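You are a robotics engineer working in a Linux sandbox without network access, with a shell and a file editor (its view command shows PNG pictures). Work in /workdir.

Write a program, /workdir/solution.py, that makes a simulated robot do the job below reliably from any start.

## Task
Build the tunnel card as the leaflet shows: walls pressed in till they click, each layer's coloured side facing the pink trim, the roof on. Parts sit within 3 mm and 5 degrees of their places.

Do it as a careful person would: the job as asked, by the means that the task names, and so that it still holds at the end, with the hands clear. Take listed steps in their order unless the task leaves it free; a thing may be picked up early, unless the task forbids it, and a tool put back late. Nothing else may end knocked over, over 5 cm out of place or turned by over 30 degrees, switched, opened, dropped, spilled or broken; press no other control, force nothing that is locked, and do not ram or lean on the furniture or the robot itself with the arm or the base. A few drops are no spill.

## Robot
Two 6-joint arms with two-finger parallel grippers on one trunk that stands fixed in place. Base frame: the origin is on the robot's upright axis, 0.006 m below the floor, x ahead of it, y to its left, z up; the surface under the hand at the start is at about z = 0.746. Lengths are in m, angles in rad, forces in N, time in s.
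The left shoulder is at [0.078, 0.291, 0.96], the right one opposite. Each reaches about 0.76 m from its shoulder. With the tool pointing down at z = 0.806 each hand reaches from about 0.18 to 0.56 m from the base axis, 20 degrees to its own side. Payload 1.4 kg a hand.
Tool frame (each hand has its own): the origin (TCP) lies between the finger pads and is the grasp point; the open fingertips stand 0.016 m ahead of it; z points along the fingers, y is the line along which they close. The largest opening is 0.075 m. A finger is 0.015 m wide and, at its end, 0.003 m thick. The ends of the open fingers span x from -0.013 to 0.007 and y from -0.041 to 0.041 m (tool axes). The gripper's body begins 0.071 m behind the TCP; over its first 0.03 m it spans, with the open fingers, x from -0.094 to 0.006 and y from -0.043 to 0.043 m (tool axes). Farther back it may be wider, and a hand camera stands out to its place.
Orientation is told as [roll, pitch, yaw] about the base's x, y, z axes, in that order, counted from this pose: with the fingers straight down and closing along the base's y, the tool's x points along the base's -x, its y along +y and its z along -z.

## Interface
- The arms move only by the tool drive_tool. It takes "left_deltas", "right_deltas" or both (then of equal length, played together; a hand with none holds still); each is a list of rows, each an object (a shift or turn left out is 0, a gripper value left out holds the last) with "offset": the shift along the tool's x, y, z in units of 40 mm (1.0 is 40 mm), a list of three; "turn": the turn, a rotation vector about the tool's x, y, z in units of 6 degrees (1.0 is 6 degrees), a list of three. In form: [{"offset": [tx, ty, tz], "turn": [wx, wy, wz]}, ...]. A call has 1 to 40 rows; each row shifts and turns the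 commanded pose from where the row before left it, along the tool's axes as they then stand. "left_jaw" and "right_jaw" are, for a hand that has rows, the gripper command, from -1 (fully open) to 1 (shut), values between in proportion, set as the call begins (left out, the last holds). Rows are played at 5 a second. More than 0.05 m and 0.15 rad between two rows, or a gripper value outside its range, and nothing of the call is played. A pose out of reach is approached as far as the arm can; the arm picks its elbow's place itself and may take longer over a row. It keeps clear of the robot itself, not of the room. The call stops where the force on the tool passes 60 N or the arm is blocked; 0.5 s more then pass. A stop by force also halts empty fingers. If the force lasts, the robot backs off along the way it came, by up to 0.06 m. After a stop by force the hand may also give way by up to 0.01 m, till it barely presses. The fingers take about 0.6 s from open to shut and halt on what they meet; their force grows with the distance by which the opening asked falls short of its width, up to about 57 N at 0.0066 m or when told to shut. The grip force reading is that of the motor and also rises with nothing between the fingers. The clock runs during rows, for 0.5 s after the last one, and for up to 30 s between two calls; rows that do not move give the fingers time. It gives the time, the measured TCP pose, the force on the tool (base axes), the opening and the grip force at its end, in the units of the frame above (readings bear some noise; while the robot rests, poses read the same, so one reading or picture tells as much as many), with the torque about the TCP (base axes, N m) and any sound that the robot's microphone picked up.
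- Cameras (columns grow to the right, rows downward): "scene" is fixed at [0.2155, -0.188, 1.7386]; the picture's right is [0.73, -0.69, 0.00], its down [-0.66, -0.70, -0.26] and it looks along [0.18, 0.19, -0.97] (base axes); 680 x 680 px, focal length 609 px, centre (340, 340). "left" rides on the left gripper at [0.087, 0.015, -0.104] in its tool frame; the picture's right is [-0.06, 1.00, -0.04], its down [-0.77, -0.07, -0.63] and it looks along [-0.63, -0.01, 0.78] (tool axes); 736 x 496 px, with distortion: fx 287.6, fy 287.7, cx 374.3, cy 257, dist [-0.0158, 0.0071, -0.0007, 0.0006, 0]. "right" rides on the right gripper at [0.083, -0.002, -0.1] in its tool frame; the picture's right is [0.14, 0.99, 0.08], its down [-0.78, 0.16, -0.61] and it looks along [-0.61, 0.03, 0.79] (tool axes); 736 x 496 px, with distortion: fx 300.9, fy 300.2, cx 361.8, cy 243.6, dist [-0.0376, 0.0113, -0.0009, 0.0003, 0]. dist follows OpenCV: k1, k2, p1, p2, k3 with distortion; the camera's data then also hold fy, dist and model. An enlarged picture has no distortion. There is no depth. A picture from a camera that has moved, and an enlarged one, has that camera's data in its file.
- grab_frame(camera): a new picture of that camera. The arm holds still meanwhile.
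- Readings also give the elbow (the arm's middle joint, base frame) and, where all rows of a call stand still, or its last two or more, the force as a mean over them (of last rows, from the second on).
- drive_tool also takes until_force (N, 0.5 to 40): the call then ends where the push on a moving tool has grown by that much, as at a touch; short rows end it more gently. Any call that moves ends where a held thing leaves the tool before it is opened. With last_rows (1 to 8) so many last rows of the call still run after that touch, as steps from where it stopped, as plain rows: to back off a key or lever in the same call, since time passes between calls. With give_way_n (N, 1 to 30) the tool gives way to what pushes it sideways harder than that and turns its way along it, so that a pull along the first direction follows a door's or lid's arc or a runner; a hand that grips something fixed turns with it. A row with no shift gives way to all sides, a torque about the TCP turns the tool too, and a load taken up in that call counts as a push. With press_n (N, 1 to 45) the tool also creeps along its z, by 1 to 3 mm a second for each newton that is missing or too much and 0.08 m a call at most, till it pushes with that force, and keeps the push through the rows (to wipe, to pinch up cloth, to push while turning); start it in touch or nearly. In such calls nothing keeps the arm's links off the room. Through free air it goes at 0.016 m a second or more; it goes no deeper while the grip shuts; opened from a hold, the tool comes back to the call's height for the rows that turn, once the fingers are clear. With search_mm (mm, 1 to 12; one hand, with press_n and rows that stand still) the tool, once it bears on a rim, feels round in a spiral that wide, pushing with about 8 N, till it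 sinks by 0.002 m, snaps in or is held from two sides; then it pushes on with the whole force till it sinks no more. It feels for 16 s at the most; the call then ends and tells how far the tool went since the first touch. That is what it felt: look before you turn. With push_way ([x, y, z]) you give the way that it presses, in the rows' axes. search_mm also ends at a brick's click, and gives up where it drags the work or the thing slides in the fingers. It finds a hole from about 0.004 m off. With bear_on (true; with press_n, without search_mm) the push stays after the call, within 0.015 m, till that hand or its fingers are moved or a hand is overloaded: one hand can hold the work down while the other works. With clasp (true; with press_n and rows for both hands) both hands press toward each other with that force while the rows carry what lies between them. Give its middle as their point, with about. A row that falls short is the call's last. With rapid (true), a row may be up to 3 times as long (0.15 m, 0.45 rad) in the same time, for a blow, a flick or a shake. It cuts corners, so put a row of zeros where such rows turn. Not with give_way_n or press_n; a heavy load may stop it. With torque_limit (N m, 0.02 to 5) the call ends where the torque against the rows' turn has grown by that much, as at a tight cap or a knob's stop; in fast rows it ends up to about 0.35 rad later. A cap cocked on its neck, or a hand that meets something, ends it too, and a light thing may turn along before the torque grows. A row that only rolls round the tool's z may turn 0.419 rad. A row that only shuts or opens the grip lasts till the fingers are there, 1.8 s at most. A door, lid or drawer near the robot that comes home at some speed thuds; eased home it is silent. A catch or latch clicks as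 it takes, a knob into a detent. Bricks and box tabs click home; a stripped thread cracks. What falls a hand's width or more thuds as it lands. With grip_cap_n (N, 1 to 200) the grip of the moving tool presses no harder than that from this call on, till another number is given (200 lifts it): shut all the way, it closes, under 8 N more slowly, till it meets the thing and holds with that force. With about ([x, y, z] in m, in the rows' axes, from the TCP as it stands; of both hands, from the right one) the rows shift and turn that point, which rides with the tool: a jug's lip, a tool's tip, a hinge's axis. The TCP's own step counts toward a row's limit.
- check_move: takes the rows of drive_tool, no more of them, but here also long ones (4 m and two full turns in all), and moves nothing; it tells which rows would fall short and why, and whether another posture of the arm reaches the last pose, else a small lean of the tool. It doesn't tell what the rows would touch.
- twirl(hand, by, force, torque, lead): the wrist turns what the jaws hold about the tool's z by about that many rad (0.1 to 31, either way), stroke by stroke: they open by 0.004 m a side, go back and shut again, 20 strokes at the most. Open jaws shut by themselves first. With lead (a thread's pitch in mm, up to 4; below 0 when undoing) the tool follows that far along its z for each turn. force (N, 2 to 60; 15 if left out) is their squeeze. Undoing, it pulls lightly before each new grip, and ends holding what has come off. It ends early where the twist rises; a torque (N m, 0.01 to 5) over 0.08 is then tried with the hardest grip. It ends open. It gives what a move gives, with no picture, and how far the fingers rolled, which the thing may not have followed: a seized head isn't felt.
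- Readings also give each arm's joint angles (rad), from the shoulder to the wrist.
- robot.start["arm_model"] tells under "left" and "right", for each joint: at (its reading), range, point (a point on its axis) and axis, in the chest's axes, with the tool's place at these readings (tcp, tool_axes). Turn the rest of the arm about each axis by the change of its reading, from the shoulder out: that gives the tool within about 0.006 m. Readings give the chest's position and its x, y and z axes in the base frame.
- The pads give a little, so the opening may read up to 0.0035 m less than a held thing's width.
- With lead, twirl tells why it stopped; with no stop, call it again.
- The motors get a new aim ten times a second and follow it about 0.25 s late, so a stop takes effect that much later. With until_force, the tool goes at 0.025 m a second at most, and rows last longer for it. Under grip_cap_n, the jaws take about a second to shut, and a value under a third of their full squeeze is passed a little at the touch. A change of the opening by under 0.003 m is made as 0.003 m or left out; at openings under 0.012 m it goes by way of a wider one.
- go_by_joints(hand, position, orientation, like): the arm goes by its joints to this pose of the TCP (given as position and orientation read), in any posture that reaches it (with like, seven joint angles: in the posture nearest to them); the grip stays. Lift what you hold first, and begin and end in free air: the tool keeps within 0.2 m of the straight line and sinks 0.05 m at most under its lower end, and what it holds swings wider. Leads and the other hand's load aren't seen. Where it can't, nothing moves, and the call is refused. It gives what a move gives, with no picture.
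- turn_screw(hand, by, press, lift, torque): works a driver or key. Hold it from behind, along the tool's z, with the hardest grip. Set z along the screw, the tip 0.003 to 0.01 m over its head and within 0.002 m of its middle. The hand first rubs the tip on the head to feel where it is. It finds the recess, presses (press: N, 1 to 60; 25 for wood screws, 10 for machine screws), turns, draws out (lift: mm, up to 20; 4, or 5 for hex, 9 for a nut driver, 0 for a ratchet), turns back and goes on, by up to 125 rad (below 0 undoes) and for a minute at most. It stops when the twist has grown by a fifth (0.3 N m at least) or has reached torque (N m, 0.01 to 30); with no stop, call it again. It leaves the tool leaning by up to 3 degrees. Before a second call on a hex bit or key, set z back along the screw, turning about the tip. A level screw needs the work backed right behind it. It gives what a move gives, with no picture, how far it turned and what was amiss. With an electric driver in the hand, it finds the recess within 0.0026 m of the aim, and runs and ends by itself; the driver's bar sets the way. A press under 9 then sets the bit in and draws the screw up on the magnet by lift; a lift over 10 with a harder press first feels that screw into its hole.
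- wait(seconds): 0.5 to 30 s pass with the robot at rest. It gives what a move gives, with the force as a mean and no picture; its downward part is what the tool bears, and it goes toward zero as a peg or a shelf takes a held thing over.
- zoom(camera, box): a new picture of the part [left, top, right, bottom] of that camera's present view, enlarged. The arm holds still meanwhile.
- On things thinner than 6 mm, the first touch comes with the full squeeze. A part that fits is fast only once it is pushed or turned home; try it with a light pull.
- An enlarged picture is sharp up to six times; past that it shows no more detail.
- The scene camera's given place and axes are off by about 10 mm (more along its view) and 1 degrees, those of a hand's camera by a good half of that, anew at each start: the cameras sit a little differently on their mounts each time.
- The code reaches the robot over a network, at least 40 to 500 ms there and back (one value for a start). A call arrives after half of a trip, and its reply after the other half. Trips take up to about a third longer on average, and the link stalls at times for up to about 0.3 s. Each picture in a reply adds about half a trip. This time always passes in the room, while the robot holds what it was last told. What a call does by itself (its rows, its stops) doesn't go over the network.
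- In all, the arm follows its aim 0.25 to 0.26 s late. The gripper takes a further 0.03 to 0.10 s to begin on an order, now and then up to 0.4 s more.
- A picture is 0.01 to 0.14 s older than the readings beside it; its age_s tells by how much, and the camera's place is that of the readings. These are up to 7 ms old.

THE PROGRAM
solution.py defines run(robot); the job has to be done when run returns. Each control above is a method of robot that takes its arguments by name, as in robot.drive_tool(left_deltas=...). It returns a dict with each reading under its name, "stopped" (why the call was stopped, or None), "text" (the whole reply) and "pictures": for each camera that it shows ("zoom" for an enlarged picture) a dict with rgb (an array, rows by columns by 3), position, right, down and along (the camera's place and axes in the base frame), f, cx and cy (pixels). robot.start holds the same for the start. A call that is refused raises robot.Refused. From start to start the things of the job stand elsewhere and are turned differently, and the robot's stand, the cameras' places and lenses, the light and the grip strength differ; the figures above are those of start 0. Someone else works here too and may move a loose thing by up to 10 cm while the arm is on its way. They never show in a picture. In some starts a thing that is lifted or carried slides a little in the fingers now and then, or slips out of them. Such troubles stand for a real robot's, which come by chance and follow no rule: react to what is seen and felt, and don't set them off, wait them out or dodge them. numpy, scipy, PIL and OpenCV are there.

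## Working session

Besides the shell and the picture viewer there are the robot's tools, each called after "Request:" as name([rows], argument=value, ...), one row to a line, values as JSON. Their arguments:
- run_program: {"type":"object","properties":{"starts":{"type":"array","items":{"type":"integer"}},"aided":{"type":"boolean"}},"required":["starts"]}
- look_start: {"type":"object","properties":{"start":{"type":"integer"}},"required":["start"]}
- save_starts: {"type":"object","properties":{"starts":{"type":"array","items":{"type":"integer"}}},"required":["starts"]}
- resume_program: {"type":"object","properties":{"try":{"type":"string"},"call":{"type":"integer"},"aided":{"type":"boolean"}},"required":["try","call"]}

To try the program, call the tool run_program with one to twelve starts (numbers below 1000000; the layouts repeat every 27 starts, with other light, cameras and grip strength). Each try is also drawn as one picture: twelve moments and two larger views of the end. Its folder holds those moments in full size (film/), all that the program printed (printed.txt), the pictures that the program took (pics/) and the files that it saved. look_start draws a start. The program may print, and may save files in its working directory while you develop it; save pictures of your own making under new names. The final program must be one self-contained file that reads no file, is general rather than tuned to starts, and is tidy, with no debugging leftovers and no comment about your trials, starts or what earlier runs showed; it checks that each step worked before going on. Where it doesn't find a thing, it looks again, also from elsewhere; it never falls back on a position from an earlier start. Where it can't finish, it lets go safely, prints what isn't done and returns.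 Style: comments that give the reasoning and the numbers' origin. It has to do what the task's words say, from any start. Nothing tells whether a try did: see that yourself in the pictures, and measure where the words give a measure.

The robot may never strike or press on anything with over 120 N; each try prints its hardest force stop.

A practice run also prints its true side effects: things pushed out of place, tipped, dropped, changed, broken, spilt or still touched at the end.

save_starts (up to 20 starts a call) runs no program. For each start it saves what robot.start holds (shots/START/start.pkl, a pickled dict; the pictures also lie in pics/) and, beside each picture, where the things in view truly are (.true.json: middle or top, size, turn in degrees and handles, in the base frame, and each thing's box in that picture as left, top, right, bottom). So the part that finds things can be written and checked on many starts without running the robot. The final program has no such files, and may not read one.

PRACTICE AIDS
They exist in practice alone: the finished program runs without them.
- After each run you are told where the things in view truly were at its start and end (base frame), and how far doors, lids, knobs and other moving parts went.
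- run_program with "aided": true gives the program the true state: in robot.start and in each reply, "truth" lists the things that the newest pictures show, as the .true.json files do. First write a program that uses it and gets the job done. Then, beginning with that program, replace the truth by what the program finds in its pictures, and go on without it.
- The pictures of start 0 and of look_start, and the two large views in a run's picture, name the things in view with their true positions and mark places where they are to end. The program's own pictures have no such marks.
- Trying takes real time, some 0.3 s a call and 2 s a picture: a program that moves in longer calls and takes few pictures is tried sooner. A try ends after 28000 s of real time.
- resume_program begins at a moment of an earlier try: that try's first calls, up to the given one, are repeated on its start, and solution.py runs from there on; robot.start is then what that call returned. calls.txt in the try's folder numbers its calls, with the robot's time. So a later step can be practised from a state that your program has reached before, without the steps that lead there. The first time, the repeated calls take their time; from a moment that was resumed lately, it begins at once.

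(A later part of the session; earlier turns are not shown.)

```bash
cd /workdir && cat dev/ed.py; sed -n 1,600p solution.py
```

```text
def sub(p,old,new,cnt=1):
    p='/workdir/src/'+p; s=open(p).read(); assert old in s,(p,old); open(p,'w').write(s.replace(old,new,cnt))
def cut(p,a,b,new):
    p='/workdir/src/'+p; s=open(p).read(); i=s.index(a); j=s.index(b,i+1) if b else len(s); open(p,'w').write(s[:i]+new+s[j:])
"""Builds the tunnel card: both walls pressed into the base till they click, the five layers slid
down their grooves with the coloured side towards the pink trim, and the roof set on top.

The parts have about half a millimetre of play, while the arms' readings are off by millimetres
and degrees. So everything is measured in pictures from the hands' cameras, against the board's
grid: one hand carries a part while the other watches it go in. Each step is checked by sight,
feel or sound, and after a mishap the part is looked for again and the step is repeated.
"""
from collections import namedtuple
from functools import lru_cache
from itertools import permutations, product

import cv2
import numpy as np
from scipy.linalg import block_diag
from scipy.spatial.distance import cdist
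from scipy.spatial.transform import Rotation

DEG = np.pi / 180


# ---------------------------------------------------------------------------------------------
# Poses are 4 x 4 matrices. A "step" is six numbers: a shift and a rotation vector.
# ---------------------------------------------------------------------------------------------

def pose(place=(0, 0, 0), turn=(0, 0, 0)):
    """The pose with this origin, turned by a rotation vector or matrix."""
    T = np.eye(4)
    T[:3, :3] = turn if np.ndim(turn) == 2 else cv2.Rodrigues(np.array(turn, float))[0]
    T[:3, 3] = place
    return T


def inverse(T):
    return pose(-T[:3, :3].T @ T[:3, 3], T[:3, :3].T)


def stepped(T, step):
    """T after a step that is given in its own axes."""
    return T @ pose(step[:3], step[3:])


def step_between(A, B):
    D = inverse(A) @ B
    return np.r_[D[:3, 3], Rotation.from_matrix(D[:3, :3]).as_rotvec()]


def motion(frame, point):
    """The matrix that turns a small step of a frame into shift and turn of a point riding on it."""
    R = frame[:3, :3]
    return np.block([[R, np.cross(R.T, point - frame[:3, 3]).T], [np.zeros((3, 3)), R]])


def between(A, B, pace):
    """Poses on the straight way from A to B, B included; 4 mrad count as one millimetre."""
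    step = step_between(A, B)
    count = int(max(np.linalg.norm(step[:3]), 250 * np.linalg.norm(step[3:])) / pace) + 1
    return [stepped(A, step * (i + 1) / count) for i in range(count)]


def scaled(T, factor):
    return pose(T[:3, 3] * factor, T[:3, :3])


def shifted(T, by):
    return pose(T[:3, 3] + by, T[:3, :3])


def turned(T, by):
    return pose(T[:3, 3], pose(turn=by)[:3, :3] @ T[:3, :3])


def carry(T, points):
    return np.asarray(points) @ T[:3, :3].T + T[:3, 3]


def unit(v):
    return v / np.maximum(np.linalg.norm(v, axis=-1, keepdims=True), 1e-12)


class Shape:
    """A rigid part as its sharp edges (to match with pictures) and boxes (what it hides)."""

    def __init__(self):
        self.edges, self.boxes = [], []

    def edge(self, a, b, side_a, side_b, line=False):
        """An edge with the normals of the two faces that meet in it; or a printed thin line.
        The last column is, for one of many parallel edges, how far along x the next one lies."""
        self.edges.append(np.r_[a, b, side_a, side_b, line, 0])

    def prism(self, outline, low, high, axis=2, ends=(0, 1), sides=True):
        """Edges of an outline (anticlockwise round material) drawn out along an axis."""
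        def lift(p, h):
            return np.roll([p[0], p[1], h], axis + 1)
        outline = np.array(outline, float)
        run = unit(np.roll(outline, -1, 0) - outline)
        out = [lift((d[1], -d[0]), 0) for d in run]
        for i, (p, q) in enumerate(zip(outline, np.roll(outline, -1, 0))):
            for end in ends:
                h = (low, high)[end]
                self.edge(lift(p, h), lift(q, h), out[i], lift((0, 0), 2 * end - 1))
            if sides and out[i] @ out[i - 1] < 0.75:
                self.edge(lift(p, low), lift(p, high), out[i], out[i - 1])

    def box(self, x, y, dx, dy, low, high):
        self.boxes.append([x - dx / 2, y - dy / 2, low, x + dx / 2, y + dy / 2, high])

    def done(self):
        self.edges, self.boxes = np.array(self.edges), np.array(self.boxes)
        # Points on the edges of the box round it, to keep it clear of things when it is carried.
        self.low, self.high = self.edges[:, :3].min(0), self.edges[:, :3].max(0)
        marks = [np.linspace(a, b, int((b - a) / 8) + 2) for a, b in zip(self.low, self.high)]
        grid = np.stack(np.meshgrid(*marks), -1).reshape(-1, 3)
        self.hull = grid[((grid == self.low) | (grid == self.high)).sum(1) >= 2]
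        return self


def oblong(x, y, dx, dy):
    return np.array([[-1, -1], [1, -1], [1, 1], [-1, 1]]) * [dx / 2, dy / 2] + [x, y]


UP = np.array([0.0, 0.0, 1.0])


# ---------------------------------------------------------------------------------------------
# The kit, as measured in close-up pictures. Board axes: the origin is the middle of the blue
# top, x points away from the pink trim, y to the robot's left, z up. Kits differ in size but
# not in proportion, so lengths on the board are in the kit's own millimetres (a grid square
# is 20); how long these are is found from the arms' motion.
# ---------------------------------------------------------------------------------------------

BASE_TOP, SLOT_FLOOR, SLOT_X, SLOT_Y = 12, 4, 10, 63      # slots of 51 x 13 for walls of 50 x 12
WALL_HEIGHT, GROOVE_PITCH = 105, 9.8                      # grooves 3.9 wide for layers 3 thick
LAYER_WIDTH, LAYER_HEIGHT = 121, 90
ROOF_POCKET = 6                                           # how far the roof sinks over the walls
# The leaflet's order, from the rearmost groove forward: name, window and the colour of the band
# along the top of the front (red, green, blue).
LAYERS = [("orange", None, (183, 115, 93)), ("purple", "frame", (90, 66, 136)),
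          ("teal", "frame", (32, 94, 99)), ("pink", "frame", (154, 62, 101)),
          ("cream", "oval", (152, 147, 143))]
LAYER_STANDS = [(-85, 190), (0, 190), (90, 190), (-80, -190), (5, -190)]
WALL_STANDS = [(20, 315), (-40, -315)]
ROOF_STAND = (95, -220, 8)
TABLE = -8


def board_shape():
    """The board with its grid and the stands for the parts."""
    s = Shape()
    s.prism(oblong(0, 0, 299.4, 719.6), TABLE, 0, ends=(1,), sides=False)
    for x in range(-140, 141, 20):
        s.edge((x, -350, 0), (x, 350, 0), UP, UP, line=True)
    for y in range(-350, 351, 20):
        s.edge((-140, y, 0), (140, y, 0), UP, UP, line=True)
    blocks = [(*c, 10, 20) for stand in LAYER_STANDS for c in oblong(*stand, 14, 76)]
    blocks += [(*c, 20, 10) for stand in WALL_STANDS for c in oblong(*stand, 27, 23)]
    for block in blocks:
        s.prism(oblong(*block), 0, 17.6, ends=(1,))
        s.box(*block, 0, 18)
    for y in (-40, 40):
        s.box(ROOF_STAND[0], ROOF_STAND[1] + y, 60, 8, 0, 8)
    return s.done()


def base_shape():
    """A plate with two slots; as it is laid out, its axes are those of the board."""
    s = Shape()
    s.prism(oblong(2, 0, 84, 156), 0, BASE_TOP)
    s.edge((-23.7, -70, BASE_TOP), (-23.7, 70, BASE_TOP), UP, UP)      # the trim's straight side
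    s.box(2, 0, 84, 156, 0, SLOT_FLOOR)
    for piece in ((2, 0, 84, 113), (2, 73.75, 84, 8.5), (2, -73.75, 84, 8.5),
                  (-27.75, 0, 24.5, 156), (39.75, 0, 8.5, 156)):
        s.box(*piece, 0, BASE_TOP)
    for y in (-SLOT_Y, SLOT_Y):
        for top in (SLOT_FLOOR, BASE_TOP):
            s.prism(oblong(SLOT_X, y, 51, 13)[::-1], 0, top, ends=(1,), sides=False)
    return s.done()


def wall_shape():
    """Five grooves in either face; the origin is in the middle of its foot."""
    s = Shape()
    face = [(-25, -6)]
    for x in np.arange(-2, 3) * GROOVE_PITCH:
        face += [(x - 1.93, -6), (x - 1.93, -2), (x + 1.93, -2), (x + 1.93, -6)]
    face = np.array(face + [(25, -6)])
    s.prism(np.r_[face, -face], 0, WALL_HEIGHT)
    for edge in s.edges:
        edge[13] = 3.9 * (edge[2] != edge[5] and abs(edge[0]) < 24)
    s.box(0, 0, 50, 4, 0, WALL_HEIGHT)
    for a, b in zip(face[0::4, 0], face[1::4, 0]):
        s.box((a + b) / 2, 0, b - a, 12, 0, WALL_HEIGHT)
    return s.done()


def layer_shape(window):
    """The coloured side faces -x; the origin is in the middle of its foot."""
    s = Shape()
    y, z = LAYER_WIDTH / 2, LAYER_HEIGHT
    s.prism([(2.5 - y, 0), (y - 2.5, 0), (y, 2.5), (y, z), (-y, z), (-y, 2.5)], -1.47, 1.47, axis=0)
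    s.box(0, 0, 2.94, LAYER_WIDTH, 0, z)
    if window == "oval":
        t = -np.arange(32) * np.pi / 16
        s.prism(np.c_[47 * np.cos(t), 46 + 32 * np.sin(t)], -1.47, 1.47, axis=0)
    if window == "frame":
        for x in (-1.47, 1.47):
            for a, b in (((-44, 77), (44, 77)), ((-50.5, 50), (-50.5, 70)), ((50.5, 50), (50.5, 70))):
                s.edge((x, *a), (x, *b), (x, 0, 0), (x, 0, 0))
    return s.done()


def hanging(pinch):
    """How a layer bends that hangs by this point. Once it has been strained it stays bent by some
    degrees, each side by itself; the numbers are the likely bends 70 mm from the fingers."""
    sizes = {(1, 0): 1, (0, 1): 2.5, (2, 0): 2, (1, 1): 2, (0, 2): 2,
             (3, 0): 1, (2, 1): 1.5, (1, 2): 1.5, (0, 3): 1}
    return lambda y, z: [size * ((y - pinch[1]) / 70) ** i * ((z - pinch[2]) / 70) ** j
                         for (i, j), size in sizes.items()]


def slotted(y, z):
    """The same for a layer in its grooves: mostly it bows between them."""
    u, v = y / 60, z / 45 - 1
    bows = [1.2, 1.2 * v, u, u * v, 0.5 * v * v]
    return [(1 - u * u) * bow for bow in bows] + [0.5 * v * v, 0.7 * u * v]


def roof_shape():
    """A frame round a window; the origin is in the middle of its underside."""
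    s = Shape()
    s.prism(oblong(0, 0, 59, 150), 0, 12)
    window = np.array([(20.8, 47), (20.8, -47), (17.8, -50), (-17.8, -50)])
    s.prism(np.r_[window, -window], 0, 12, sides=False)
    for side in (-1, 1):
        s.box(side * 25.15, 0, 8.7, 150, 0, 12)
        s.box(0, side * 62.5, 59, 25, 0, 12)
    return s.done()


def finger_shape(opening):
    """The fingers' outline as their own camera sees it (tool axes, true millimetres)."""
    s = Shape()
    outline = np.array([(5.8, 22.8, -47.8), (5.6, 21.5, -44), (5.7, 8.6, -13.5), (5.5, 7.5, -10.3),
                        (5.5, 2.9, 15.5), (6, 1.8, 16.2), (4.7, 0, 16.5), (-5.2, 0, 16.5),
                        (-16.2, 0, 4.7), (-26.1, 0.6, -6.3), (-50, 2.1, -33)])
    for side in (-1, 1):
        line = (outline + [0, opening / 2, 0]) * [1, side, 1]
        for a, b in zip(line, line[1:]):
            s.edge(a, b, (1, 0, 0), (1, 0, 0))
    return s.done()


# ---------------------------------------------------------------------------------------------
# Seeing. The parts' edges are laid over the pictures and the poses of parts and cameras are
# adjusted till they agree. The board is the reference, so no reading of the arms enters.
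# ---------------------------------------------------------------------------------------------

WIDE, NARROW = (9, 6, 4, 2.5, 1.5), (4, 2.5, 1.5)       # how far (px) edges are sought, in turn


def best(results):
    return max(results, key=lambda result: result[0])


def rigid(y, z):
    """Lists, for each way in which a body bends, how far (mm) it takes a point along x."""
    return []


class Body:
    """Something with a pose on the board, and with what is expected of that pose."""

    def __init__(self, T, shape=None, name=""):
        self.shape, self.name = shape, name
        self.expect(T, 5, 3)

    def expect(self, T, mm, degrees, pivot=np.eye(4), bends=rigid):
        """Start from T, which may be off by so much along and about the body's own axes, or
        those of a pivot on it. The slack's columns are these six steps and the likely bends."""
        self.T = self.expected = T
        self.bends, self.bend = bends, np.zeros(len(bends(0, 0)))
        sizes = np.r_[np.broadcast_to(mm, 3), np.broadcast_to(degrees, 3) * DEG]
        self.slack = block_diag(motion(pivot, np.zeros(3)) * sizes, np.eye(len(self.bend)))

    def bending(self, points):
        return np.reshape(self.bends(*points.T[1:]), (len(self.bend), len(points))).T

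    def bent(self, points):
        return points + np.outer(self.bending(points) @ self.bend, (1, 0, 0))


class View(Body):
    """A picture, freed of its distortion, and its camera's pose (x right, y down, z ahead)."""

    def __init__(self, T, data):
        super().__init__(T)
        rgb, self.f = data["rgb"], np.array([data["f"], data.get("fy", data["f"])])
        self.centre = np.array([data["cx"], data["cy"]]) - 0.5      # counted from pixel middles
        self.size = np.array(rgb.shape[1::-1])
        self.usable = np.zeros(rgb.shape[:2], np.uint8)
        self.usable[4:-4, 4:-4] = 1
        if data.get("dist") is not None:
            K = np.diag([*self.f, 1.0])
            K[:2, 2] = self.centre
            u, v = cv2.initUndistortRectifyMap(K, np.array(data["dist"], float), None, K,
                                               tuple(self.size), cv2.CV_32F)
            rgb = cv2.remap(rgb, u, v, cv2.INTER_CUBIC, borderMode=cv2.BORDER_REPLICATE)
            self.usable &= cv2.remap(self.usable, u, v, cv2.INTER_NEAREST)
        self.rgb = cv2.GaussianBlur(rgb.astype(np.float32), (0, 0), 0.6)
        self.edge_maps, self.sure = {}, False       # sure: the board has been made out in it

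    def project(self, p):
        return p[..., :2] / np.maximum(p[..., 2:], 5) * self.f + self.centre

    def pixel(self, uv):
        """Row and column; what lies outside falls on the rim, which is never usable."""
        uv = np.clip(uv + 0.5, 0, self.size - 1).astype(np.intp)
        return uv[..., 1], uv[..., 0]

    def cover(self, centres, radii):
        """Leave out where these balls are seen: the robot is in the way there."""
        centres = carry(inverse(self.T), centres)
        ahead = centres[:, 2] > radii + 15
        centres, radii = centres[ahead], radii[ahead]
        sizes = self.f[0] * (radii + 2) * np.linalg.norm(centres, axis=1) / centres[:, 2] ** 2
        for (u, v), size in zip(self.project(centres), sizes):
            cv2.circle(self.usable, (int(u), int(v)), int(size), 0, -1)

    def edge_map(self, blur):
        """For eight directions, how near each pixel is to a clear edge across that direction."""
        if blur not in self.edge_maps:
            smooth = cv2.GaussianBlur(self.rgb, (0, 0), 0.8)
            gx, gy = (cv2.Sobel(smooth, cv2.CV_32F, *d, scale=1 / 8) for d in ((1, 0), (0, 1)))
            a, b = (gx * gx - gy * gy).sum(2), (2 * gx * gy).sum(2)
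            power = np.hypot(a, b)
            layers = []
            for angle in np.arange(8) * np.pi / 4:
                along = np.maximum((a * np.cos(angle) + b * np.sin(angle)) / (power + 60), 0)
                near = cv2.dilate(np.float32(along ** 2 * self.usable), np.ones((blur | 1,) * 2))
                layers.append(cv2.GaussianBlur(near, (0, 0), blur / 2))
            layers = np.stack(layers, 2)
            self.edge_maps[blur] = (layers - 0.5 * layers.mean(2, keepdims=True)) \
                * self.usable[..., None]
        return self.edge_maps[blur]


def hidden(points, eye, bodies):
    """Which points (board axes) have one of the bodies between them and the eye."""
    ray = unit(eye - points)
    result = np.zeros(len(points), bool)
    for body in bodies:
        p = carry(inverse(body.T), points)[:, None]
        d = 1 / (ray @ body.T[:3, :3] + 1e-9)[:, None]
        a = (body.shape.boxes[:, :3] + 0.05 - p) * d
        b = (body.shape.boxes[:, 3:] - 0.05 - p) * d
        enter, leave = np.minimum(a, b).max(2), np.maximum(a, b).min(2)
        short = enter < np.linalg.norm(eye - points, axis=1)[:, None]
        result |= ((enter < leave) & (leave > 0) & short).any(1)
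    return result


def edge_points(body, view, bodies, gap=7):
    """Points every few pixels on the body's visible edges: place in the body's axes, the
    edge's normal in the picture, and the edge's number."""
    e = body.shape.edges
    M = inverse(view.T) @ body.T
    eye = inverse(M)[:3, 3]
    run = e[:, 3:6] - e[:, :3]
    length = np.linalg.norm(run, axis=1)
    # Points are laid densely in space and then thinned to even gaps in the picture.
    count = np.ceil(length / np.clip(length / 40, 0.6, 2.5)).astype(int)
    which = np.repeat(np.arange(len(e)), count)
    first = np.cumsum(count) - count
    dp = (run / count[:, None])[which]
    p = e[which, :3] + dp * (np.arange(len(which)) - first[which] + 0.5)[:, None]
    pc = carry(M, p)
    uv = view.project(pc)
    duv = view.project(carry(M, p + dp / 2)) - view.project(carry(M, p - dp / 2))
    pixels = np.minimum(np.linalg.norm(duv, axis=1), 50)
    gone = np.cumsum(pixels)
    gone -= (gone - pixels)[first][which]
    left = gone[first + count - 1][which] - gone
    gaps = gap * (1 + 1.5 * e[which, 12:].any(1))
    keep = np.floor((gone - left) / 2 / gaps) > np.floor(((gone - left) / 2 - pixels) / gaps)
    keep &= (np.minimum(gone - pixels / 2, left + pixels / 2) > 1.5) & (pc[:, 2] > 20)
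    keep &= view.usable[view.pixel(uv)] > 0
    p, uv, normal, which = p[keep], uv[keep], unit(duv[keep, ::-1] * [1, -1]), which[keep]
    sight = unit(eye - p)
    keep = np.maximum((sight * e[which, 6:9]).sum(1), (sight * e[which, 9:12]).sum(1)) > 0.03
    apart = view.project(carry(M, p + e[which, 13:] * [1, 0, 0])) - uv
    keep &= (e[which, 13] == 0) | (np.abs((apart * normal).sum(1)) > 2)
    keep[keep] = ~hidden(carry(body.T, p[keep]), view.T[:3, 3], bodies)
    return p[keep], normal[keep], which[keep]


def find_edges(view, uv, normal, line, reach):
    """How far along its normal the picture's edge lies from each point, and how clear it is."""
    s = np.arange(-reach - 4, reach + 4.1, 0.5)
    along = normal[:, ::-1] * [-1, 1]
    profile = 0
    for side in (-1.3, 0, 1.3):
        at = uv + along * side * (1 + line[:, None])
        at = np.float32(at[:, None] + normal[:, None] * s[:, None])
        profile += cv2.remap(view.rgb, at[..., 0], at[..., 1], cv2.INTER_CUBIC,
                             borderMode=cv2.BORDER_REPLICATE) / 3
    # An edge is a step in colour; a grid line is brighter than both its sides.
    step = np.linalg.norm(profile[:, 6:-2] - profile[:, 2:-6], axis=2) / 2
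    grey = profile.mean(2)
    ridge = 2 * (grey[:, 4:-4] - (grey[:, :-8] + grey[:, 8:]) / 2)
    ridge = np.where(np.abs(grey[:, :-8] - grey[:, 8:]) < 20, ridge, 0)
    strength, s = np.where(line[:, None] > 0, ridge, step), s[5:-5]
    before, here, after = strength[:, :-2], strength[:, 1:-1], strength[:, 2:]
    clear = np.maximum(here, 0) ** 2 / (here ** 2 + 8 ** 2)
    merit = (here >= before) * (here > after) * clear * np.maximum(here, 0) ** 0.3
    peak = np.arange(len(uv)), (merit * np.exp(-(s / reach) ** 2)).argmax(1)
    before, here, after = before[peak], here[peak], after[peak]
    shift = s[peak[1]] + 0.25 * (after - before) / np.maximum(2 * here - before - after, 1e-3)
    return shift, clear[peak] * (merit[peak] > 0)


def slopes(body, view, points):
    """Where these points lie in the picture, and how far (px) a step of the body or of the
    camera moves them across their edges."""
    p, normal = body.bent(points[0]), points[1]
    M = inverse(view.T) @ body.T
    pc = carry(M, p)
    g = normal * view.f / pc[:, 2:]
    g = np.c_[g, -(g * pc[:, :2]).sum(1) / pc[:, 2]]
    gb = g @ M[:3, :3]
    return (view.project(pc), np.c_[gb, np.cross(p, gb), gb[:, :1] * body.bending(p)],
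            -np.c_[g, np.cross(pc, g)])


def importance(by_body, slack):
    """Weights for edge points, larger for the few that alone fix some direction of the pose."""
    J = by_body @ slack
    leverage = (J @ np.linalg.inv(J.T @ J + 100 * np.eye(len(slack))) * J).sum(1)
    return 0.5 + 0.5 * leverage * len(J) / (leverage.sum() + 1e-9)


def fit(views, bodies, matched, free, reaches=(6, 4, 2.5, 1.5)):
    """Adjust the poses of the free bodies and views till the edges of the matched bodies lie
    on those in the pictures. Gives, for each matched body, the share of its edges found."""
    ends = np.cumsum([len(b.slack) for b in free])
    slot = {b: slice(end - len(b.slack), end) for b, end in zip(free, ends)}
    hold = block_diag(*(np.linalg.inv(b.slack @ b.slack.T) for b in free))
    for reach in reaches:
        groups = [(b, v, edge_points(b, v, bodies)) for b in matched for v in views]
        groups = [group for group in groups if len(group[2][0])]
        if not groups:
            return dict.fromkeys([*matched, "all"], 0.0)
        for _ in range(2):
            columns, own = [], {b: [b.slack[:0]] for b in matched}
            for body, view, points in groups:
                uv, by_body, by_view = slopes(body, view, points)
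                line = body.shape.edges[points[2], 12]
                rows = np.zeros((len(uv), len(hold)))
                for thing, change in ((body, by_body), (view, by_view)):
                    if thing in slot:
                        rows[:, slot[thing]] = change
                columns.append((rows, np.where(line, -1, matched.index(body)),
                                *find_edges(view, uv, points[1], line, reach)))
                own[body].append(by_body[line == 0])
            J, owner, shift, clear = map(np.concatenate, zip(*columns))
            back = np.concatenate([np.r_[step_between(b.T, b.expected), -b.bend] for b in free])
            step = np.zeros(len(hold))
            # Far-off matches lose their say. Neighbouring points err alike, so each one is
            # counted as good to a pixel only.
            for width in np.array([1, 0.7, 0.5, 0.4, 0.4]) * reach:
                weight = clear / (1 + ((shift - J @ step) / width) ** 2) ** 2
                step = np.linalg.solve(J.T @ (J * weight[:, None]) + hold,
                                       J.T @ (weight * shift) + hold @ back)
            for body in free:
                body.T = stepped(body.T, step[slot[body]][:6])
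                body.bend = body.bend + step[slot[body]][6:]
    found = (np.abs(shift - J @ step) < 1) & (clear > 0.3)
    shares = {"all": found[owner >= 0].sum() / ((owner >= 0).sum() + 20)}
    for i, body in enumerate(matched):
        weight = importance(np.vstack(own[body]), body.slack)
        shares[body] = weight @ found[owner == i] / (weight.sum() + 5)
    return shares


def colours(view):
    """Hue (degrees) and saturation (0 to 1) of each pixel."""
    hsv = cv2.cvtColor(cv2.GaussianBlur(view.rgb, (0, 0), 1) + 4, cv2.COLOR_RGB2HSV)
    return hsv[..., 0], hsv[..., 1]


def place_by_colour(view, bodies, mm, degrees, random):
    """A first rough pose of a camera that may be far off: try many poses of the board, keep
    those that lay its blue top and pink trim best on these colours, and narrow in on them."""
    hue, saturation = colours(view)
    blue = (np.abs(hue - 224) < 24) * np.clip((saturation - 0.17) / 0.1, 0, 1)
    pink = (np.abs((hue + 20) % 360 - 180) > 155) * np.clip((saturation - 0.25) / 0.15, 0, 1)
    maps = np.float32(np.dstack([2 * blue - 1, 2 * pink - 1]) * view.usable[..., None])
    x, y = (g.ravel() for g in np.meshgrid(np.arange(-175, 176, 17.5), np.arange(-385, 386, 17.5)))
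    on_board = (np.abs(x) < 150) & (np.abs(y) < 360)
    on_base = (np.abs(x - 2) < 42) & (np.abs(y) < 78)
    tops = np.r_[bodies[0].shape.boxes, bodies[1].shape.boxes]
    tops = np.c_[(tops[:, :2] + tops[:, 3:5]) / 2, tops[:, 5]]
    trim = [(-31, y, 12) for y in range(-63, 64, 7)]
    points = np.r_[np.c_[x, y, 12 * on_base], tops, trim]
    # The base, the holders and the trim are small but they alone fix the board's long axis.
    weight = np.r_[np.where(on_base, -3, 2 * on_board - 1), [-2] * len(tops), [3] * len(trim)]
    channel = np.r_[[0] * (len(x) + len(tops)), [1] * len(trim)]
    start, mean = inverse(view.T), np.zeros(6)
    spread = np.diag(np.r_[np.broadcast_to(mm, 3), np.broadcast_to(degrees, 3) * DEG] ** 2)
    for blur in (9, 7, 5, 4, 3, 3, 2, 2, 2, 1.5, 1.5, 1.5):
        seen = ~hidden(points, view.T[:3, 3], bodies)
        steps = random.multivariate_normal(mean, spread, 3000 if blur > 6 else 700)
        turns = start[:3, :3] @ Rotation.from_rotvec(steps[:, 3:]).as_matrix()
        p = points[seen] @ turns.transpose(0, 2, 1) + carry(start, steps[:, :3])[:, None]
        value = cv2.GaussianBlur(maps, (0, 0), blur)[(*view.pixel(view.project(p)),
                                                      channel[seen])]
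        good = steps[np.argsort(value @ weight[seen])[-40:]]
        spread = 1.5 * np.cov(good.T) + 0.2 * np.outer(good.mean(0) - mean, good.mean(0) - mean)
        mean = good.mean(0)
        view.T = inverse(stepped(start, mean))


def edge_scores(body, views, bodies, poses, blur, bends=np.zeros((1, 0)), most=140):
    """How well the body's edges, as now visible, would lie on edges at each of these poses."""
    total, count = np.zeros(len(poses)), 20
    for view in views:
        points = edge_points(body, view, bodies, gap=4)
        weight = np.cumsum(importance(slopes(body, view, points)[1], body.slack))
        chosen = np.searchsorted(weight, np.arange(0, len(weight) - 0.5, max(len(weight) / most, 1)))
        p, normal = points[0][chosen], points[1][chosen]
        way = np.rint(np.arctan2(normal[:, 1], normal[:, 0]) / np.pi * 8).astype(int) % 8
        M = np.float32(inverse(view.T) @ poses)
        at = np.float32(p) @ M[:, :3, :3].transpose(0, 2, 1) + M[:, None, :3, 3]
        if bends.size:
            at += np.float32(bends @ body.bending(p).T)[..., None] * M[:, None, :3, 0]
        total += view.edge_map(blur)[(*view.pixel(view.project(at)), way)].sum(1)
        count += len(p)
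    return total / count


def search(body, views, bodies, random, blurs=(8, 6, 4, 3, 2, 2)):
    """Move the body to where its edges fit best within its slack: for errors too large for fit."""
    mean, spread = np.zeros(len(body.slack)), body.slack @ body.slack.T
    body.T = body.expected
    for blur in blurs:
        steps = random.multivariate_normal(mean, spread, 1500)
        poses = np.tile(np.eye(4), (len(steps), 1, 1))
        poses[:, :3, :3] = Rotation.from_rotvec(steps[:, 3:6]).as_matrix()
        poses[:, :3, 3] = steps[:, :3]
        score = edge_scores(body, views, bodies, body.expected @ poses, blur, steps[:, 6:])
        score -= 0.002 * (np.linalg.solve(body.slack, steps.T) ** 2).sum(0)
        good = steps[np.argsort(score)[-40:]]
        mean, spread = good.mean(0), 1.7 * np.cov(good.T)
        body.T, body.bend = stepped(body.expected, good[-1, :6]), good[-1, 6:]


def locate(body, views, bodies, random, enough=0.8, searches=2):
    """Fit a body where it is expected; if that leaves edges unexplained, search round it for a
    clearly better fit."""
    results = [(fit(views, bodies, [body], [body], NARROW)[body], body.T, body.bend)]
    for blurs in [(3, 2, 2)] + [(6, 4, 3, 2, 2)] * (searches - 1):
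        if best(results)[0] < enough:
            search(body, views, bodies, random, blurs)
            found = fit(views, bodies, [body], [body], NARROW)[body]
            results.append((found - 0.01, body.T, body.bend))
    found, body.T, body.bend = best(results)
    return found


def leads(body, views, bodies, starts, shifts, blur):
    """Each of these poses, moved by the shift that suits it best; the likeliest first."""
    results = []
    for T in starts:
        body.expect(T, 3, 3)
        poses = np.tile(T, (len(shifts), 1, 1))
        poses[:, :3, 3] += shifts
        score = edge_scores(body, views, bodies, poses, blur)
        results.append((score.max(), poses[score.argmax()].copy()))
    return [T for _, T in sorted(results, key=lambda result: -result[0])]


def hunt(body, views, bodies, T, radius, degrees):
    """Look for a body on level ground, up to so far from the pose T and turned by so much."""
    marks, fine = np.arange(-radius, radius + 1, 50), np.arange(-24, 25, 3.0)
    starts = [shifted(turned(T, yaw * DEG * UP), (x, y, 0))
              for x, y, yaw in product(marks, marks, range(-degrees, degrees + 1, 6))]
    results = []
    for lead in leads(body, views, bodies, starts, list(product(fine, fine, [0])), 3)[:5]:
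        body.expect(lead, 3, 3)
        results.append((fit(views, bodies, [body], [body], NARROW)[body], body.T))
    found, body.T = best(results)
    return found


# ---------------------------------------------------------------------------------------------
# The arms. Their readings are off by degrees, so each picture of the board from a hand is also
# used to learn where that arm truly is for given readings.
# ---------------------------------------------------------------------------------------------

class Trouble(Exception):
```

```bash
cd /workdir && sed -n 600,1080p solution.py
```

```text
class Trouble(Exception):
    """A step did not work; the state of things has to be looked at anew."""


# The chain of robot.start["arm_model"], with the upper arm upright, the forearm level and the
# tool pointing down (mm, in the arm's own plane).
SQUARE = np.array([0, 0, 90, 90, 90, 0]) * DEG
PIVOTS = np.array([(60, 0, 919), (80, 0, 960), (80, 0, 1224), (325, 0, 1284), (325, 0, 1210),
                   (325, 0, 1175)], float)
TOOL_DOWN = np.diag([-1.0, 1.0, -1.0])
UPPER_ARM, FOREARM, FOREARM_RISE = 264, np.hypot(245, 60), np.arctan2(60, 245)
# Rough places and masses (kg) of the links, and the sag (rad per N m) that their weight causes.
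LINKS = np.array([(80, 0, 1090, 1.4), (210, 0, 1270, 1), (345, 0, 1240, 0.45),
                  (325, 0, 1190, 0.35), (325, 0, 1130, 0.6)])
SAG = np.array([0, 1, 0.7, 8, 13, 0]) / 1000
# How far each motor falls behind its command (rad per N m), as the readings show under load.
GIVE = np.array([3, 2.6, 2.3, 77, 85, 85]) / 1000


@lru_cache(None)
def hand_balls(opening):
    """Balls (x, y, z, radius; tool axes, true mm) that fill out the fingers and the gripper."""
    balls = []
    for z in (15, 11, 7, 2, -4, -11, -20, -30, -40):
        r = np.interp(z, (-44, -12, 16), (21.5, 8, 2.8)) / 2
        back = np.interp(z, (-45, -35, -20, 16), (-94, -65, -43, -7))
        for x in np.linspace(back + r, 6 - r, int((6 - back) / (2 * r + 2)) + 1):
            balls += [(x, side * (opening / 2 + r), z, r) for side in (-1, 1)]
    wide = max(43, opening / 2 + 24) - 13
    balls += [(x, y, -63, 15) for x in np.linspace(-81, -7, 5) for y in np.linspace(-wide, wide, 5)]
    return np.array(balls + [(-44, 0, z, 31) for z in (-95, -120, -145)] + [(-84, 0, -88, 17)])


class Arm:
    """One arm. Tool poses that go in and out are true poses in board axes."""

    def __init__(self, cell, name):
        self.cell, self.name = cell, name
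        self.side = 1 if name == "left" else -1
        self.axes = np.array([(0, 0, -self.side), (0, 1, 0), (0, 1, 0), (0, 1, 0),
                              (self.side, 0, 0), (0, 0, self.side)], float)
        self.range = np.delete(cell.robot.start["arm_model"][name]["range"], 2, 0)
        self.mount = inverse(self.reading()) @ camera_pose(cell.robot.start["pictures"][name])
        self.command = self.reading()   # the sum of all rows so far; the tool trails it
        self.trust = 20                 # on how many readings in free air that sum rests
        # Learnt errors: of the arm's foot, the joints' zeros, their sag, and the tool.
        self.errors = np.zeros((4, 6))
        self.rest = np.zeros(6)         # what these leave unexplained in the latest picture
        self.held = self.grip = None    # a part, and its pose in the tool's axes as last seen
        self.width = 0                  # how wide that part is between the fingers

    # ----- geometry

    def chain(self, q):
        """The tool's pose (robot's base frame, mm) and each link's motion for joint angles."""
        T, links = pose((0, 300 * self.side, 0)), []
        for pivot, axis, angle in zip(PIVOTS, self.axes, q - SQUARE):
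            R = cv2.Rodrigues(axis * angle)[0]
            T = T @ pose(pivot - R @ pivot, R)
            links.append(T)
        links = np.array(links)
        pivots = np.einsum("nij,nj->ni", links[:, :3, :3], PIVOTS) + links[:, :3, 3]
        axes = np.einsum("nij,nj->ni", links[:, :3, :3], self.axes)
        masses = np.einsum("nij,nj->ni", links[1:, :3, :3], LINKS[:, :3]) + links[1:, :3, 3]
        levers = masses[None] - pivots[:, None]
        turning = levers[..., 0] * axes[:, 1:2] - levers[..., 1] * axes[:, :1]
        loads = np.triu(turning, -1) @ LINKS[:, 3] * 9.81e-3
        return T @ pose((281, 0, 1043.7), TOOL_DOWN), pivots, axes, loads

    def solve(self, T):
        """Joint angles (elbow up) for a tool pose, and the millimetres of reach to spare."""
        wrist = carry(T, (-44, 0, -166.3)) - (60, 300 * self.side, 960)
        heading = np.arctan2(wrist[1], wrist[0])
        out = np.array([np.cos(heading), np.sin(heading), 0])
        x, y, z = T[:3, :3].T
        lean, pitch = np.arcsin(z[1] * out[0] - z[0] * out[1]), np.arctan2(z @ out, -z[2])
        r, h = wrist @ out - 20 - 74 * np.sin(pitch), wrist[2] + 74 * np.cos(pitch)
        bend = (r * r + h * h - UPPER_ARM ** 2 - FOREARM ** 2) / (2 * UPPER_ARM * FOREARM)
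        bend = np.arccos(np.clip(bend, -1, 1))
        lift = np.arctan2(r, h) - np.arctan2(FOREARM * np.sin(bend),
                                             UPPER_ARM + FOREARM * np.cos(bend))
        inward = -out * np.cos(pitch) - UP * np.sin(pitch)
        q = [-self.side * heading, lift, bend + FOREARM_RISE,
             np.pi - pitch - lift - bend - FOREARM_RISE, np.pi / 2 + self.side * lean,
             self.side * np.arctan2(y @ inward, x @ inward)]
        return np.array(q), UPPER_ARM + FOREARM - np.hypot(r, h)

    def reading(self):
        state = self.cell.state
        R = Rotation.from_euler("xyz", state[self.name + "_orientation"]).as_matrix()
        return pose(np.array(state[self.name + "_position"]) * 1000, R @ TOOL_DOWN)

    def opening(self):
        return self.cell.state[self.name + "_opening"] * 1000

    def pushed(self):
        """Whether the hand rests on something. In free air, friction feigns up to 14 N sideways,
        but under 4 N upward and 0.2 N m."""
        force, torque = (self.cell.state[self.name + key] for key in ("_force", "_wrist_torque"))
        return force[2] > 6.5 or np.linalg.norm(force) > 20 or np.linalg.norm(torque) > 0.6

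    def sighted(self):
        return any(arm is self for arm, _, _ in self.cell.sightings)

    def foot(self):
        """The robot's base frame as this arm has it, in board axes and true millimetres."""
        shoulder = pose((60, 300 * self.side, 960))
        return stepped(self.cell.stand @ shoulder, self.errors[0]) @ inverse(shoulder)

    def joint_errors(self, q):
        return self.errors[1] + (SAG + self.errors[2]) * self.chain(q)[3]

    def tool(self):
        """Where the tool is now."""
        q = self.solve(self.reading())[0]
        T = self.foot() @ self.chain(q + self.joint_errors(q))[0]
        return scaled(stepped(T, self.errors[3] + self.rest), 1 / self.cell.scale)

    def limits(self):
        """The least and greatest readings: where a joint's zero is off, so are its stops."""
        low, high = self.range.T
        return np.maximum(low, low - 1.1 * self.errors[1]), np.minimum(high, high - 1.1 * self.errors[1])

    def joints_for(self, T):
        """The joint readings at which the tool is at T, and how freely the arm gets there: the
        reach to spare in mm, where a joint 0.01 rad from its limit counts as 1.5 mm."""
        T = scaled(T, self.cell.scale) @ inverse(stepped(np.eye(4), self.errors[3] + self.rest))
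        q, spare = self.solve(inverse(self.foot()) @ T)
        q = q - self.joint_errors(q - self.errors[1])
        low, high = self.limits()
        return q, min(spare, 150 * np.r_[q - low, high - q].min())

    def camera(self, T=None):
        return (self.tool() if T is None else T) @ scaled(self.mount, 1 / self.cell.scale)

    def hand(self, T, opening):
        """Centres and radii of balls that fill out the hand and its camera with the tool at T."""
        # The housing's radius is 21 mm; so far from the fingertips it strays more than they do.
        housing = carry(self.mount, (0, 0, -16))
        stalk = np.linspace((-15, 0, housing[2]), housing, 7)
        hand = np.r_[hand_balls(round(opening)), np.c_[stalk, [9] * 6 + [27]]] / self.cell.scale
        return carry(T, hand[:, :3]), hand[:, 3]

    def balls(self, T=None, opening=None):
        """The same for the whole arm; as it stands now, unless told otherwise."""
        T = self.tool() if T is None else T
        centres, radii = self.hand(T, self.opening() if opening is None else opening)
        pivots = self.chain(self.joints_for(T)[0])[1]
        limbs = np.r_[np.linspace(*pivots[1:3], 6), np.linspace(*pivots[2:4], 7), pivots[4:5]]
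        return (np.r_[centres, carry(self.foot(), limbs) / self.cell.scale],
                np.r_[radii, [45] * 13, 60])

    # ----- moving

    def drive(self, steps, opening=None):
        call = {self.name + "_deltas": [{"offset": (step[:3] / 40).tolist(),
                                         "turn": (step[3:] / (6 * DEG)).tolist()} for step in steps]}
        if opening is not None:
            call[self.name + "_jaw"] = float(np.clip(1 - opening / 37.5, -1, 1))
        reply = self.cell.note(self.cell.robot.drive_tool(**call))
        for step in steps:
            self.command = stepped(self.command, step)
        if reply["stopped"] or "out of reach" in reply["text"]:
            self.command, self.trust = self.reading(), 0
        if reply["stopped"]:
            self.cell.jolts += "left the tool" not in reply["stopped"]
            raise Trouble(f"the {self.name} arm was {reply['stopped']}")

    def arrive(self):
        """After a move through free air, the tool lies within 6 mm and a degree of its command.
        Where the robot has cut a move short, this is how the sum of the rows is set right."""
        if self.pushed():
            raise Trouble(f"the {self.name} hand has run into something")
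        lag = step_between(self.command, self.reading())
        self.trust = 1 + self.trust * (np.linalg.norm(lag * [1, 1, 1, 250, 250, 250]) < 10)
        self.command = stepped(self.command, lag / self.trust)

    def set_jaws(self, opening):
        self.drive(np.zeros((4, 6)), opening)

    def follow(self, aims, start, opening=None):
        """Drive through these poses, given as readings, counting the rows from the start pose."""
        aims = [start] + [T for A, B in zip([start] + aims, aims) for T in between(A, B, 36)]
        steps = [step_between(A, B) for A, B in zip(aims, aims[1:])]
        for first in range(0, len(steps), 39):
            self.drive(steps[first:first + 39] + [np.zeros(6)], opening)

    def move(self, *poses, pace=30, nudge=False, opening=None):
        """Drive the tool through these poses, at so many mm a row; it ends about 2 mm off.
        A nudge adds the way from here to there to the command, and so keeps earlier corrections."""
        low, high = self.limits()
        aims = [self.chain(np.clip(self.joints_for(T)[0], low + 0.01, high - 0.01))[0]
                for A, B in zip((self.tool(), *poses), poses) for T in between(A, B, pace)]
        self.follow(aims, self.reading() if nudge else self.command, opening)

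    def bear_down(self, T, point, forces):
        """With the tool stopped at T, push straight down through a point with each of these
        forces in turn. The wrist is thirty times as soft as the shoulder, so a command straight
        down would push sideways too; each joint is sent as far ahead as it will give.
        Tells how far from T the tool has got."""
        q = self.joints_for(T)[0]
        pivots, axes = self.chain(q + self.joint_errors(q))[1:3]
        levers = np.cross(axes, pivots - carry(inverse(self.foot()), point * self.cell.scale))
        loads = np.outer(forces, levers[:, 2] / 1000)
        self.follow([self.chain(q + (GIVE + SAG) * load)[0] for load in loads], self.command)
        return np.linalg.norm((self.reading() - self.chain(q + SAG * loads[-1])[0])[:3, 3])

    def settle(self, T, within=1.3):
        """The soft joints stop short or go too far, so what is left is driven again."""
        for _ in range(4):
            step = step_between(self.tool(), T)
            if np.linalg.norm(step * [1, 1, 1, 60, 60, 60]) < within or self.pushed():
                return
            self.move(stepped(self.tool(), 0.8 * step), nudge=True)


def camera_pose(data):
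    R = Rotation.from_matrix(np.c_[data["right"], data["down"], data["along"]]).as_matrix()
    return pose(np.array(data["position"]) * 1000, R)


def pointing(tilt, towards, flip=False):
    """Tool axes with the fingers tilted from straight down towards a compass direction (degrees
    from x). The camera trails below the fingers, or with flip it rides above them."""
    R = Rotation.from_euler("ZY", (towards, -tilt), degrees=True).as_matrix() @ TOOL_DOWN
    return R * [-1, -1, 1] if flip else R


class Cell:
    """The robot and what it knows of the board and the things on it."""

    def __init__(self, robot):
        self.robot, self.state = robot, robot.start
        self.random = np.random.default_rng(0)
        # Till it is seen, the board is taken to lie in the middle of both arms' reach.
        self.stand, self.scale = inverse(pose((460, 0, 750))), 0.96
        self.arms = [Arm(self, "left"), Arm(self, "right")]
        self.board = Body(np.eye(4), board_shape(), "board")
        self.base = Body(np.eye(4), base_shape(), "base")
        self.parts, self.clicks = [], 0
        self.popped = False             # whether a wall has been heard to come unclicked
        self.draws = 0                  # how often the board has been drawn nearer
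        self.jolts = 0                  # how often an arm has been stopped by force or blocked
        self.sightings = []             # (arm, joint readings, its camera's pose as seen)

    def note(self, reply):
        self.state = reply
        heard = reply["text"].partition("heard")[2]
        self.clicks += "snap" in heard or "click" in heard
        self.popped |= "pop" in heard
        for arm in self.arms:
            if arm.held:
                arm.held.T = arm.tool() @ arm.grip
        return reply

    def other(self, arm):
        return self.arms[arm is self.arms[0]]

    def bodies(self):
        return [self.board, self.base] + self.parts

    def built(self):
        return [part for part in self.parts if part.placed]

    def seat(self, part):
        """Where the part is to end. Layers and roof go in at the walls' tops, which may lean."""
        T = self.base.T @ part.place
        walls = [wall for wall in self.built() if wall.kind == "wall"]
        if part.kind == "wall" or len(walls) < 2:
            return T
        left, right = (carry(inverse(self.base.T) @ wall.T, WALL_HEIGHT * UP) for wall in walls)
        x, y = (left + right)[:2] / 2 - (SLOT_X, 0)
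        return stepped(T, (x, y, 0, 0, 0, (right[0] - left[0]) / (2 * SLOT_Y)))

    # ----- learning the arms' errors

    def calibrate(self):
        """Fit the board's place, the kit's size and both arms' errors to all sightings."""
        # How large each may be: the board lies level; the joints' zeros are off by degrees.
        arm_slack = [3, 3, 3, .006, .006, .006, .02, .02, .02, .05, .05, .05,
                     1e-6, .001, .001, .004, .004, 1e-6, 1, 1, 1, .005, .005, .005]
        slack = np.r_[0.05, 300, 300, 30, 0.002, 0.002, 0.3, arm_slack, arm_slack]
        noise = np.array([0.6, 0.6, 0.6, 0.003, 0.003, 0.003])
        for _ in range(2):
            J, misses = (np.array(x) / noise[:, None] for x in
                         zip(*(self.sighting_error(*s) for s in self.sightings)))
            level = Rotation.from_matrix(self.stand[:3, :3]).as_rotvec()[:2]
            now = np.r_[self.scale - 0.96, 0, 0, self.stand[2, 3] + 750, level, 0,
                        np.ravel([arm.errors for arm in self.arms])]
            weight = np.ones(len(J))
            for _ in range(4):
                A, b = (J * weight[:, None, None]).reshape(-1, len(slack)), misses.ravel()
                step = np.linalg.solve(A.T @ J.reshape(A.shape) + np.diag(slack ** -2),
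                                       A.T @ b - now / slack ** 2)
                weight = 1 / (1 + ((misses[..., 0] - J @ step) ** 2).mean(1) / 4)
            self.scale += step[0]
            self.stand = stepped(np.eye(4), step[1:7]) @ self.stand
            for arm, change in zip(self.arms, step[7:].reshape(2, 4, 6)):
                arm.errors += change

    def sighting_error(self, arm, q, camera):
        """How the modelled tool moves with each unknown, and how far it is from the seen one."""
        foot = arm.foot()
        T, pivots, axes, loads = arm.chain(q + arm.joint_errors(q))
        T, pivots, axes = stepped(foot @ T, arm.errors[3]), carry(foot, pivots), axes @ foot[:3, :3].T
        joints = np.r_[np.cross(axes, T[:3, 3] - pivots).T, axes.T]
        own = np.c_[motion(foot @ pose((60, 300 * arm.side, 960)), T[:3, 3]),
                    joints, joints * loads, motion(T, T[:3, 3])]
        J = np.c_[np.r_[-camera[:3, 3], 0, 0, 0], motion(np.eye(4), T[:3, 3]),
                  own * (arm is self.arms[0]), own * (arm is self.arms[1])]
        step = step_between(T, scaled(camera, self.scale) @ inverse(arm.mount))
        return J, (step.reshape(2, 3) @ T[:3, :3].T).reshape(6, 1)

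    def learn(self, arm, view):
        """Take in where a picture has shown the arm's camera to be."""
        q = arm.solve(arm.reading())[0]
        self.sightings = [s for s in self.sightings
                          if s[0] is not arm or np.abs(s[1] - q).max() > 0.05]
        self.sightings.append((arm, q, view.T))
        kept = self.other(arm).camera()
        self.calibrate()
        self.pin(arm, view.T)
        if self.other(arm).sighted():
            self.pin(self.other(arm), kept)

    def pin(self, arm, camera):
        arm.rest = np.zeros(6)
        seen = scaled(camera, self.scale) @ inverse(arm.mount)
        arm.rest = step_between(scaled(arm.tool(), self.scale), seen)

    # ----- pictures

    def photograph(self, camera, T, points=None):
        """A picture from a camera that is at T; enlarged, if it need only show these points."""
        if points is None:
            view = View(T, self.robot.grab_frame(camera=camera)["pictures"][camera])
        else:
            whole = View(T, self.robot.start["pictures"][camera])
            uv = np.clip(whole.project(carry(inverse(T), points)), 0, whole.size)
            half = whole.size / 2 * np.clip(((np.ptp(uv, axis=0) + 20) / whole.size).max(), 0.2, 1)
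            middle = np.clip((uv.min(0) + uv.max(0)) / 2, half, whole.size - half)
            box = [int(v) for v in (*(middle - half), *(middle + half))]
            view = View(T, self.robot.zoom(camera=camera, box=box)["pictures"]["zoom"])
        for arm in self.arms:
            view.cover(*arm.balls())
        return view

    def find_board(self, view, mm, degrees):
        """Place a camera whose pose is only roughly known. Gives the share of edges found."""
        start, results = view.T, [(0, view.T)]
        while len(results) < 7 and results[-1][0] < 0.8:
            view.T = start
            place_by_colour(view, self.bodies(), mm, degrees, self.random)
            view.expect(view.T, 20, 5)
            found = fit([view], self.bodies(), [self.board, self.base], [view], WIDE)
            results.append((found[self.board], view.T))
        found, view.T = best(results)
        return found

    def find_parts(self, view):
        """The same for a picture that shows little of the board: by all that stands on it."""
        resting = [body for body in self.bodies() if all(body is not arm.held for arm in self.arms)]
        start, results = view.T, [(0, view.T)]
        while len(results) < 40 and results[-1][0] < 0.72:
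            step = self.random.normal(size=6) * [1, 1, 1, .002, .002, .002] * min(len(results) / 3, 5)
            view.expect(stepped(start, step), 8, 1.5)
            results.append((fit([view], self.bodies(), resting, [view], WIDE)["all"], view.T))
        found, view.T = best(results)
        return found

    def glance(self, arm):
        """A picture from a hand, with its camera placed by what is in it. A true fit finds over
        0.65 of the edges; one that is a grid square off, under 0.56."""
        view = self.photograph(arm.name, arm.camera())
        if arm.sighted():
            means = (lambda: fit([view], self.bodies(), [self.board], [view])[self.board],
                     lambda: self.find_board(view, 10, 2), lambda: self.find_parts(view))
        else:
            slack = ((25, 25, 15), 3) if self.sightings else ((45, 70, 20), (3, 3, 6))
            means = (lambda: self.find_board(view, *slack),)
        for place in means:
            view.expect(arm.camera(), 2, 0.5)
            found = place()
            # An arm that has been sighted errs by 12 mm at most, so a leap needs better evidence.
            leap = arm.sighted() and np.linalg.norm((view.T - arm.camera())[:3, 3]) > 25
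            if found > (0.8 if leap else 0.62):
                view.sure = True
                self.learn(arm, view)
                return view
        view.T = arm.camera()
        return view

    def calibrate_mount(self, arm):
        """The camera's given place is some millimetres off; the fingers in its picture tell how."""
        view = View(np.eye(4), self.robot.grab_frame(camera=arm.name)["pictures"][arm.name])
        fingers = Body(np.eye(4), finger_shape(arm.opening()))
        fingers.expect(inverse(arm.mount), 6, 0.6)
        search(fingers, [view], [], self.random)
        found = fit([view], [], [fingers], [fingers], (4, 3, 2, 1.5))[fingers]
        if found > 0.75:
            arm.mount = inverse(fingers.T)
        return found > 0.75

    # ----- keeping clear

    def clearance(self, arm, T, opening=None, ignore=(), beside=None, grip=None):
        """The least gap between the hand at T, with what it holds, and all else. The other arm,
        given as balls, is kept 15 mm farther off than things are."""
        centres, radii = arm.balls(T, opening)
        if grip is not None:
            part, G = grip
            hull = carry(T @ G, part.shape.hull)
            centres, radii = np.r_[centres, hull], np.r_[radii, np.zeros(len(hull))]
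            ignore = (*ignore, part)
        x, z = centres[:, 0], centres[:, 2]
        # The leaflet stands at least 15 mm behind the board and leans back by over 25 degrees.
        gaps = [z - radii, (165 - x) * 0.9 + z * 0.42 - radii]
        for body in self.bodies():
            if body not in ignore:
                p, boxes = carry(inverse(body.T), centres)[:, None], body.shape.boxes
                outside = np.maximum(np.maximum(boxes[:, :3] - p, p - boxes[:, 3:]), 0)
                gaps.append(np.sqrt((outside ** 2).sum(2).min(1)) - radii)
        if beside is not None:
            gaps.append((cdist(centres, beside[0]) - beside[1]).min(1) - radii - 15)
        return np.min(gaps)

    def travel(self, arm, goal, opening=None):
        """Move to a pose by a way that is in reach and clear of everything."""
        start, beside = arm.tool(), self.other(arm).balls()
        grip = (arm.held, arm.grip) if arm.held else None
        widths = [arm.opening()] + ([] if opening is None else [opening])

        def room(T):
            return min(self.clearance(arm, T, w, beside=beside, grip=grip) for w in widths)

        # Less than the gap asked for is kept only close to an end that itself has less.
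        ends = [(T[:3, 3], room(T), arm.joints_for(T)[1]) for T in (start, goal)]

        def free(A, B, keep):
            for T in between(A, B, 10):
                need = min(keep, *(gap - 1 + keep / 100 * np.linalg.norm(T[:3, 3] - p)
                                   for p, gap, _ in ends))
                if arm.joints_for(T)[1] < min(4, *(e[2] - 1 for e in ends)) or room(T) < need:
                    return False
            return True

        for keep, way in self.ways(arm, start, goal):
            if all(free(A, B, keep) for A, B in zip([start] + way, way + [goal])):
                arm.move(*way, goal, pace=18 if arm.held else 30, opening=opening)
                return arm.arrive()
        raise Trouble(f"no free way for the {arm.name} arm")

    def ways(self, arm, start, goal):
        """The gap to keep and the poses to pass: none, then over the top, then ever wider
        detours. The wider gap allows for a part that slides down in the fingers."""
        def over(back, up):
            z = max(start[2, 3], goal[2, 3]) + up
            return [shifted(T, (-back, 0, z - T[2, 3])) for T in (start, goal)]

        for keep in (24, 12):
            yield keep, []
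            for back, up in product((0, 40, 80), (0, 20, 45, 80, 120)):
                yield keep, over(back, up)
        q = (arm.joints_for(start)[0] + arm.joints_for(goal)[0]) / 2
        middle = scaled(arm.foot() @ arm.chain(q)[0], 1 / self.scale)
        for spread in np.linspace(0, 1, 150):
            a, b, c = self.random.normal((-30, 20 * arm.side, 50), 50, (3, 3)) * spread
            yield 12, [shifted(start, a * [0.4, 0.4, 1]), shifted(middle, 1.5 * b),
                       shifted(goal, c * [0.4, 0.4, 1])]
        # What has fallen between the stands can only be drawn straight up, close by them.
        yield 2, over(0, 110)


# ---------------------------------------------------------------------------------------------
# Finding the board and the parts
# ---------------------------------------------------------------------------------------------

DOUBTFUL = 0.65     # up to this share of a part's edges can be found at a wrong place


def viewpoint(arm, target, distance, tilt, towards):
```

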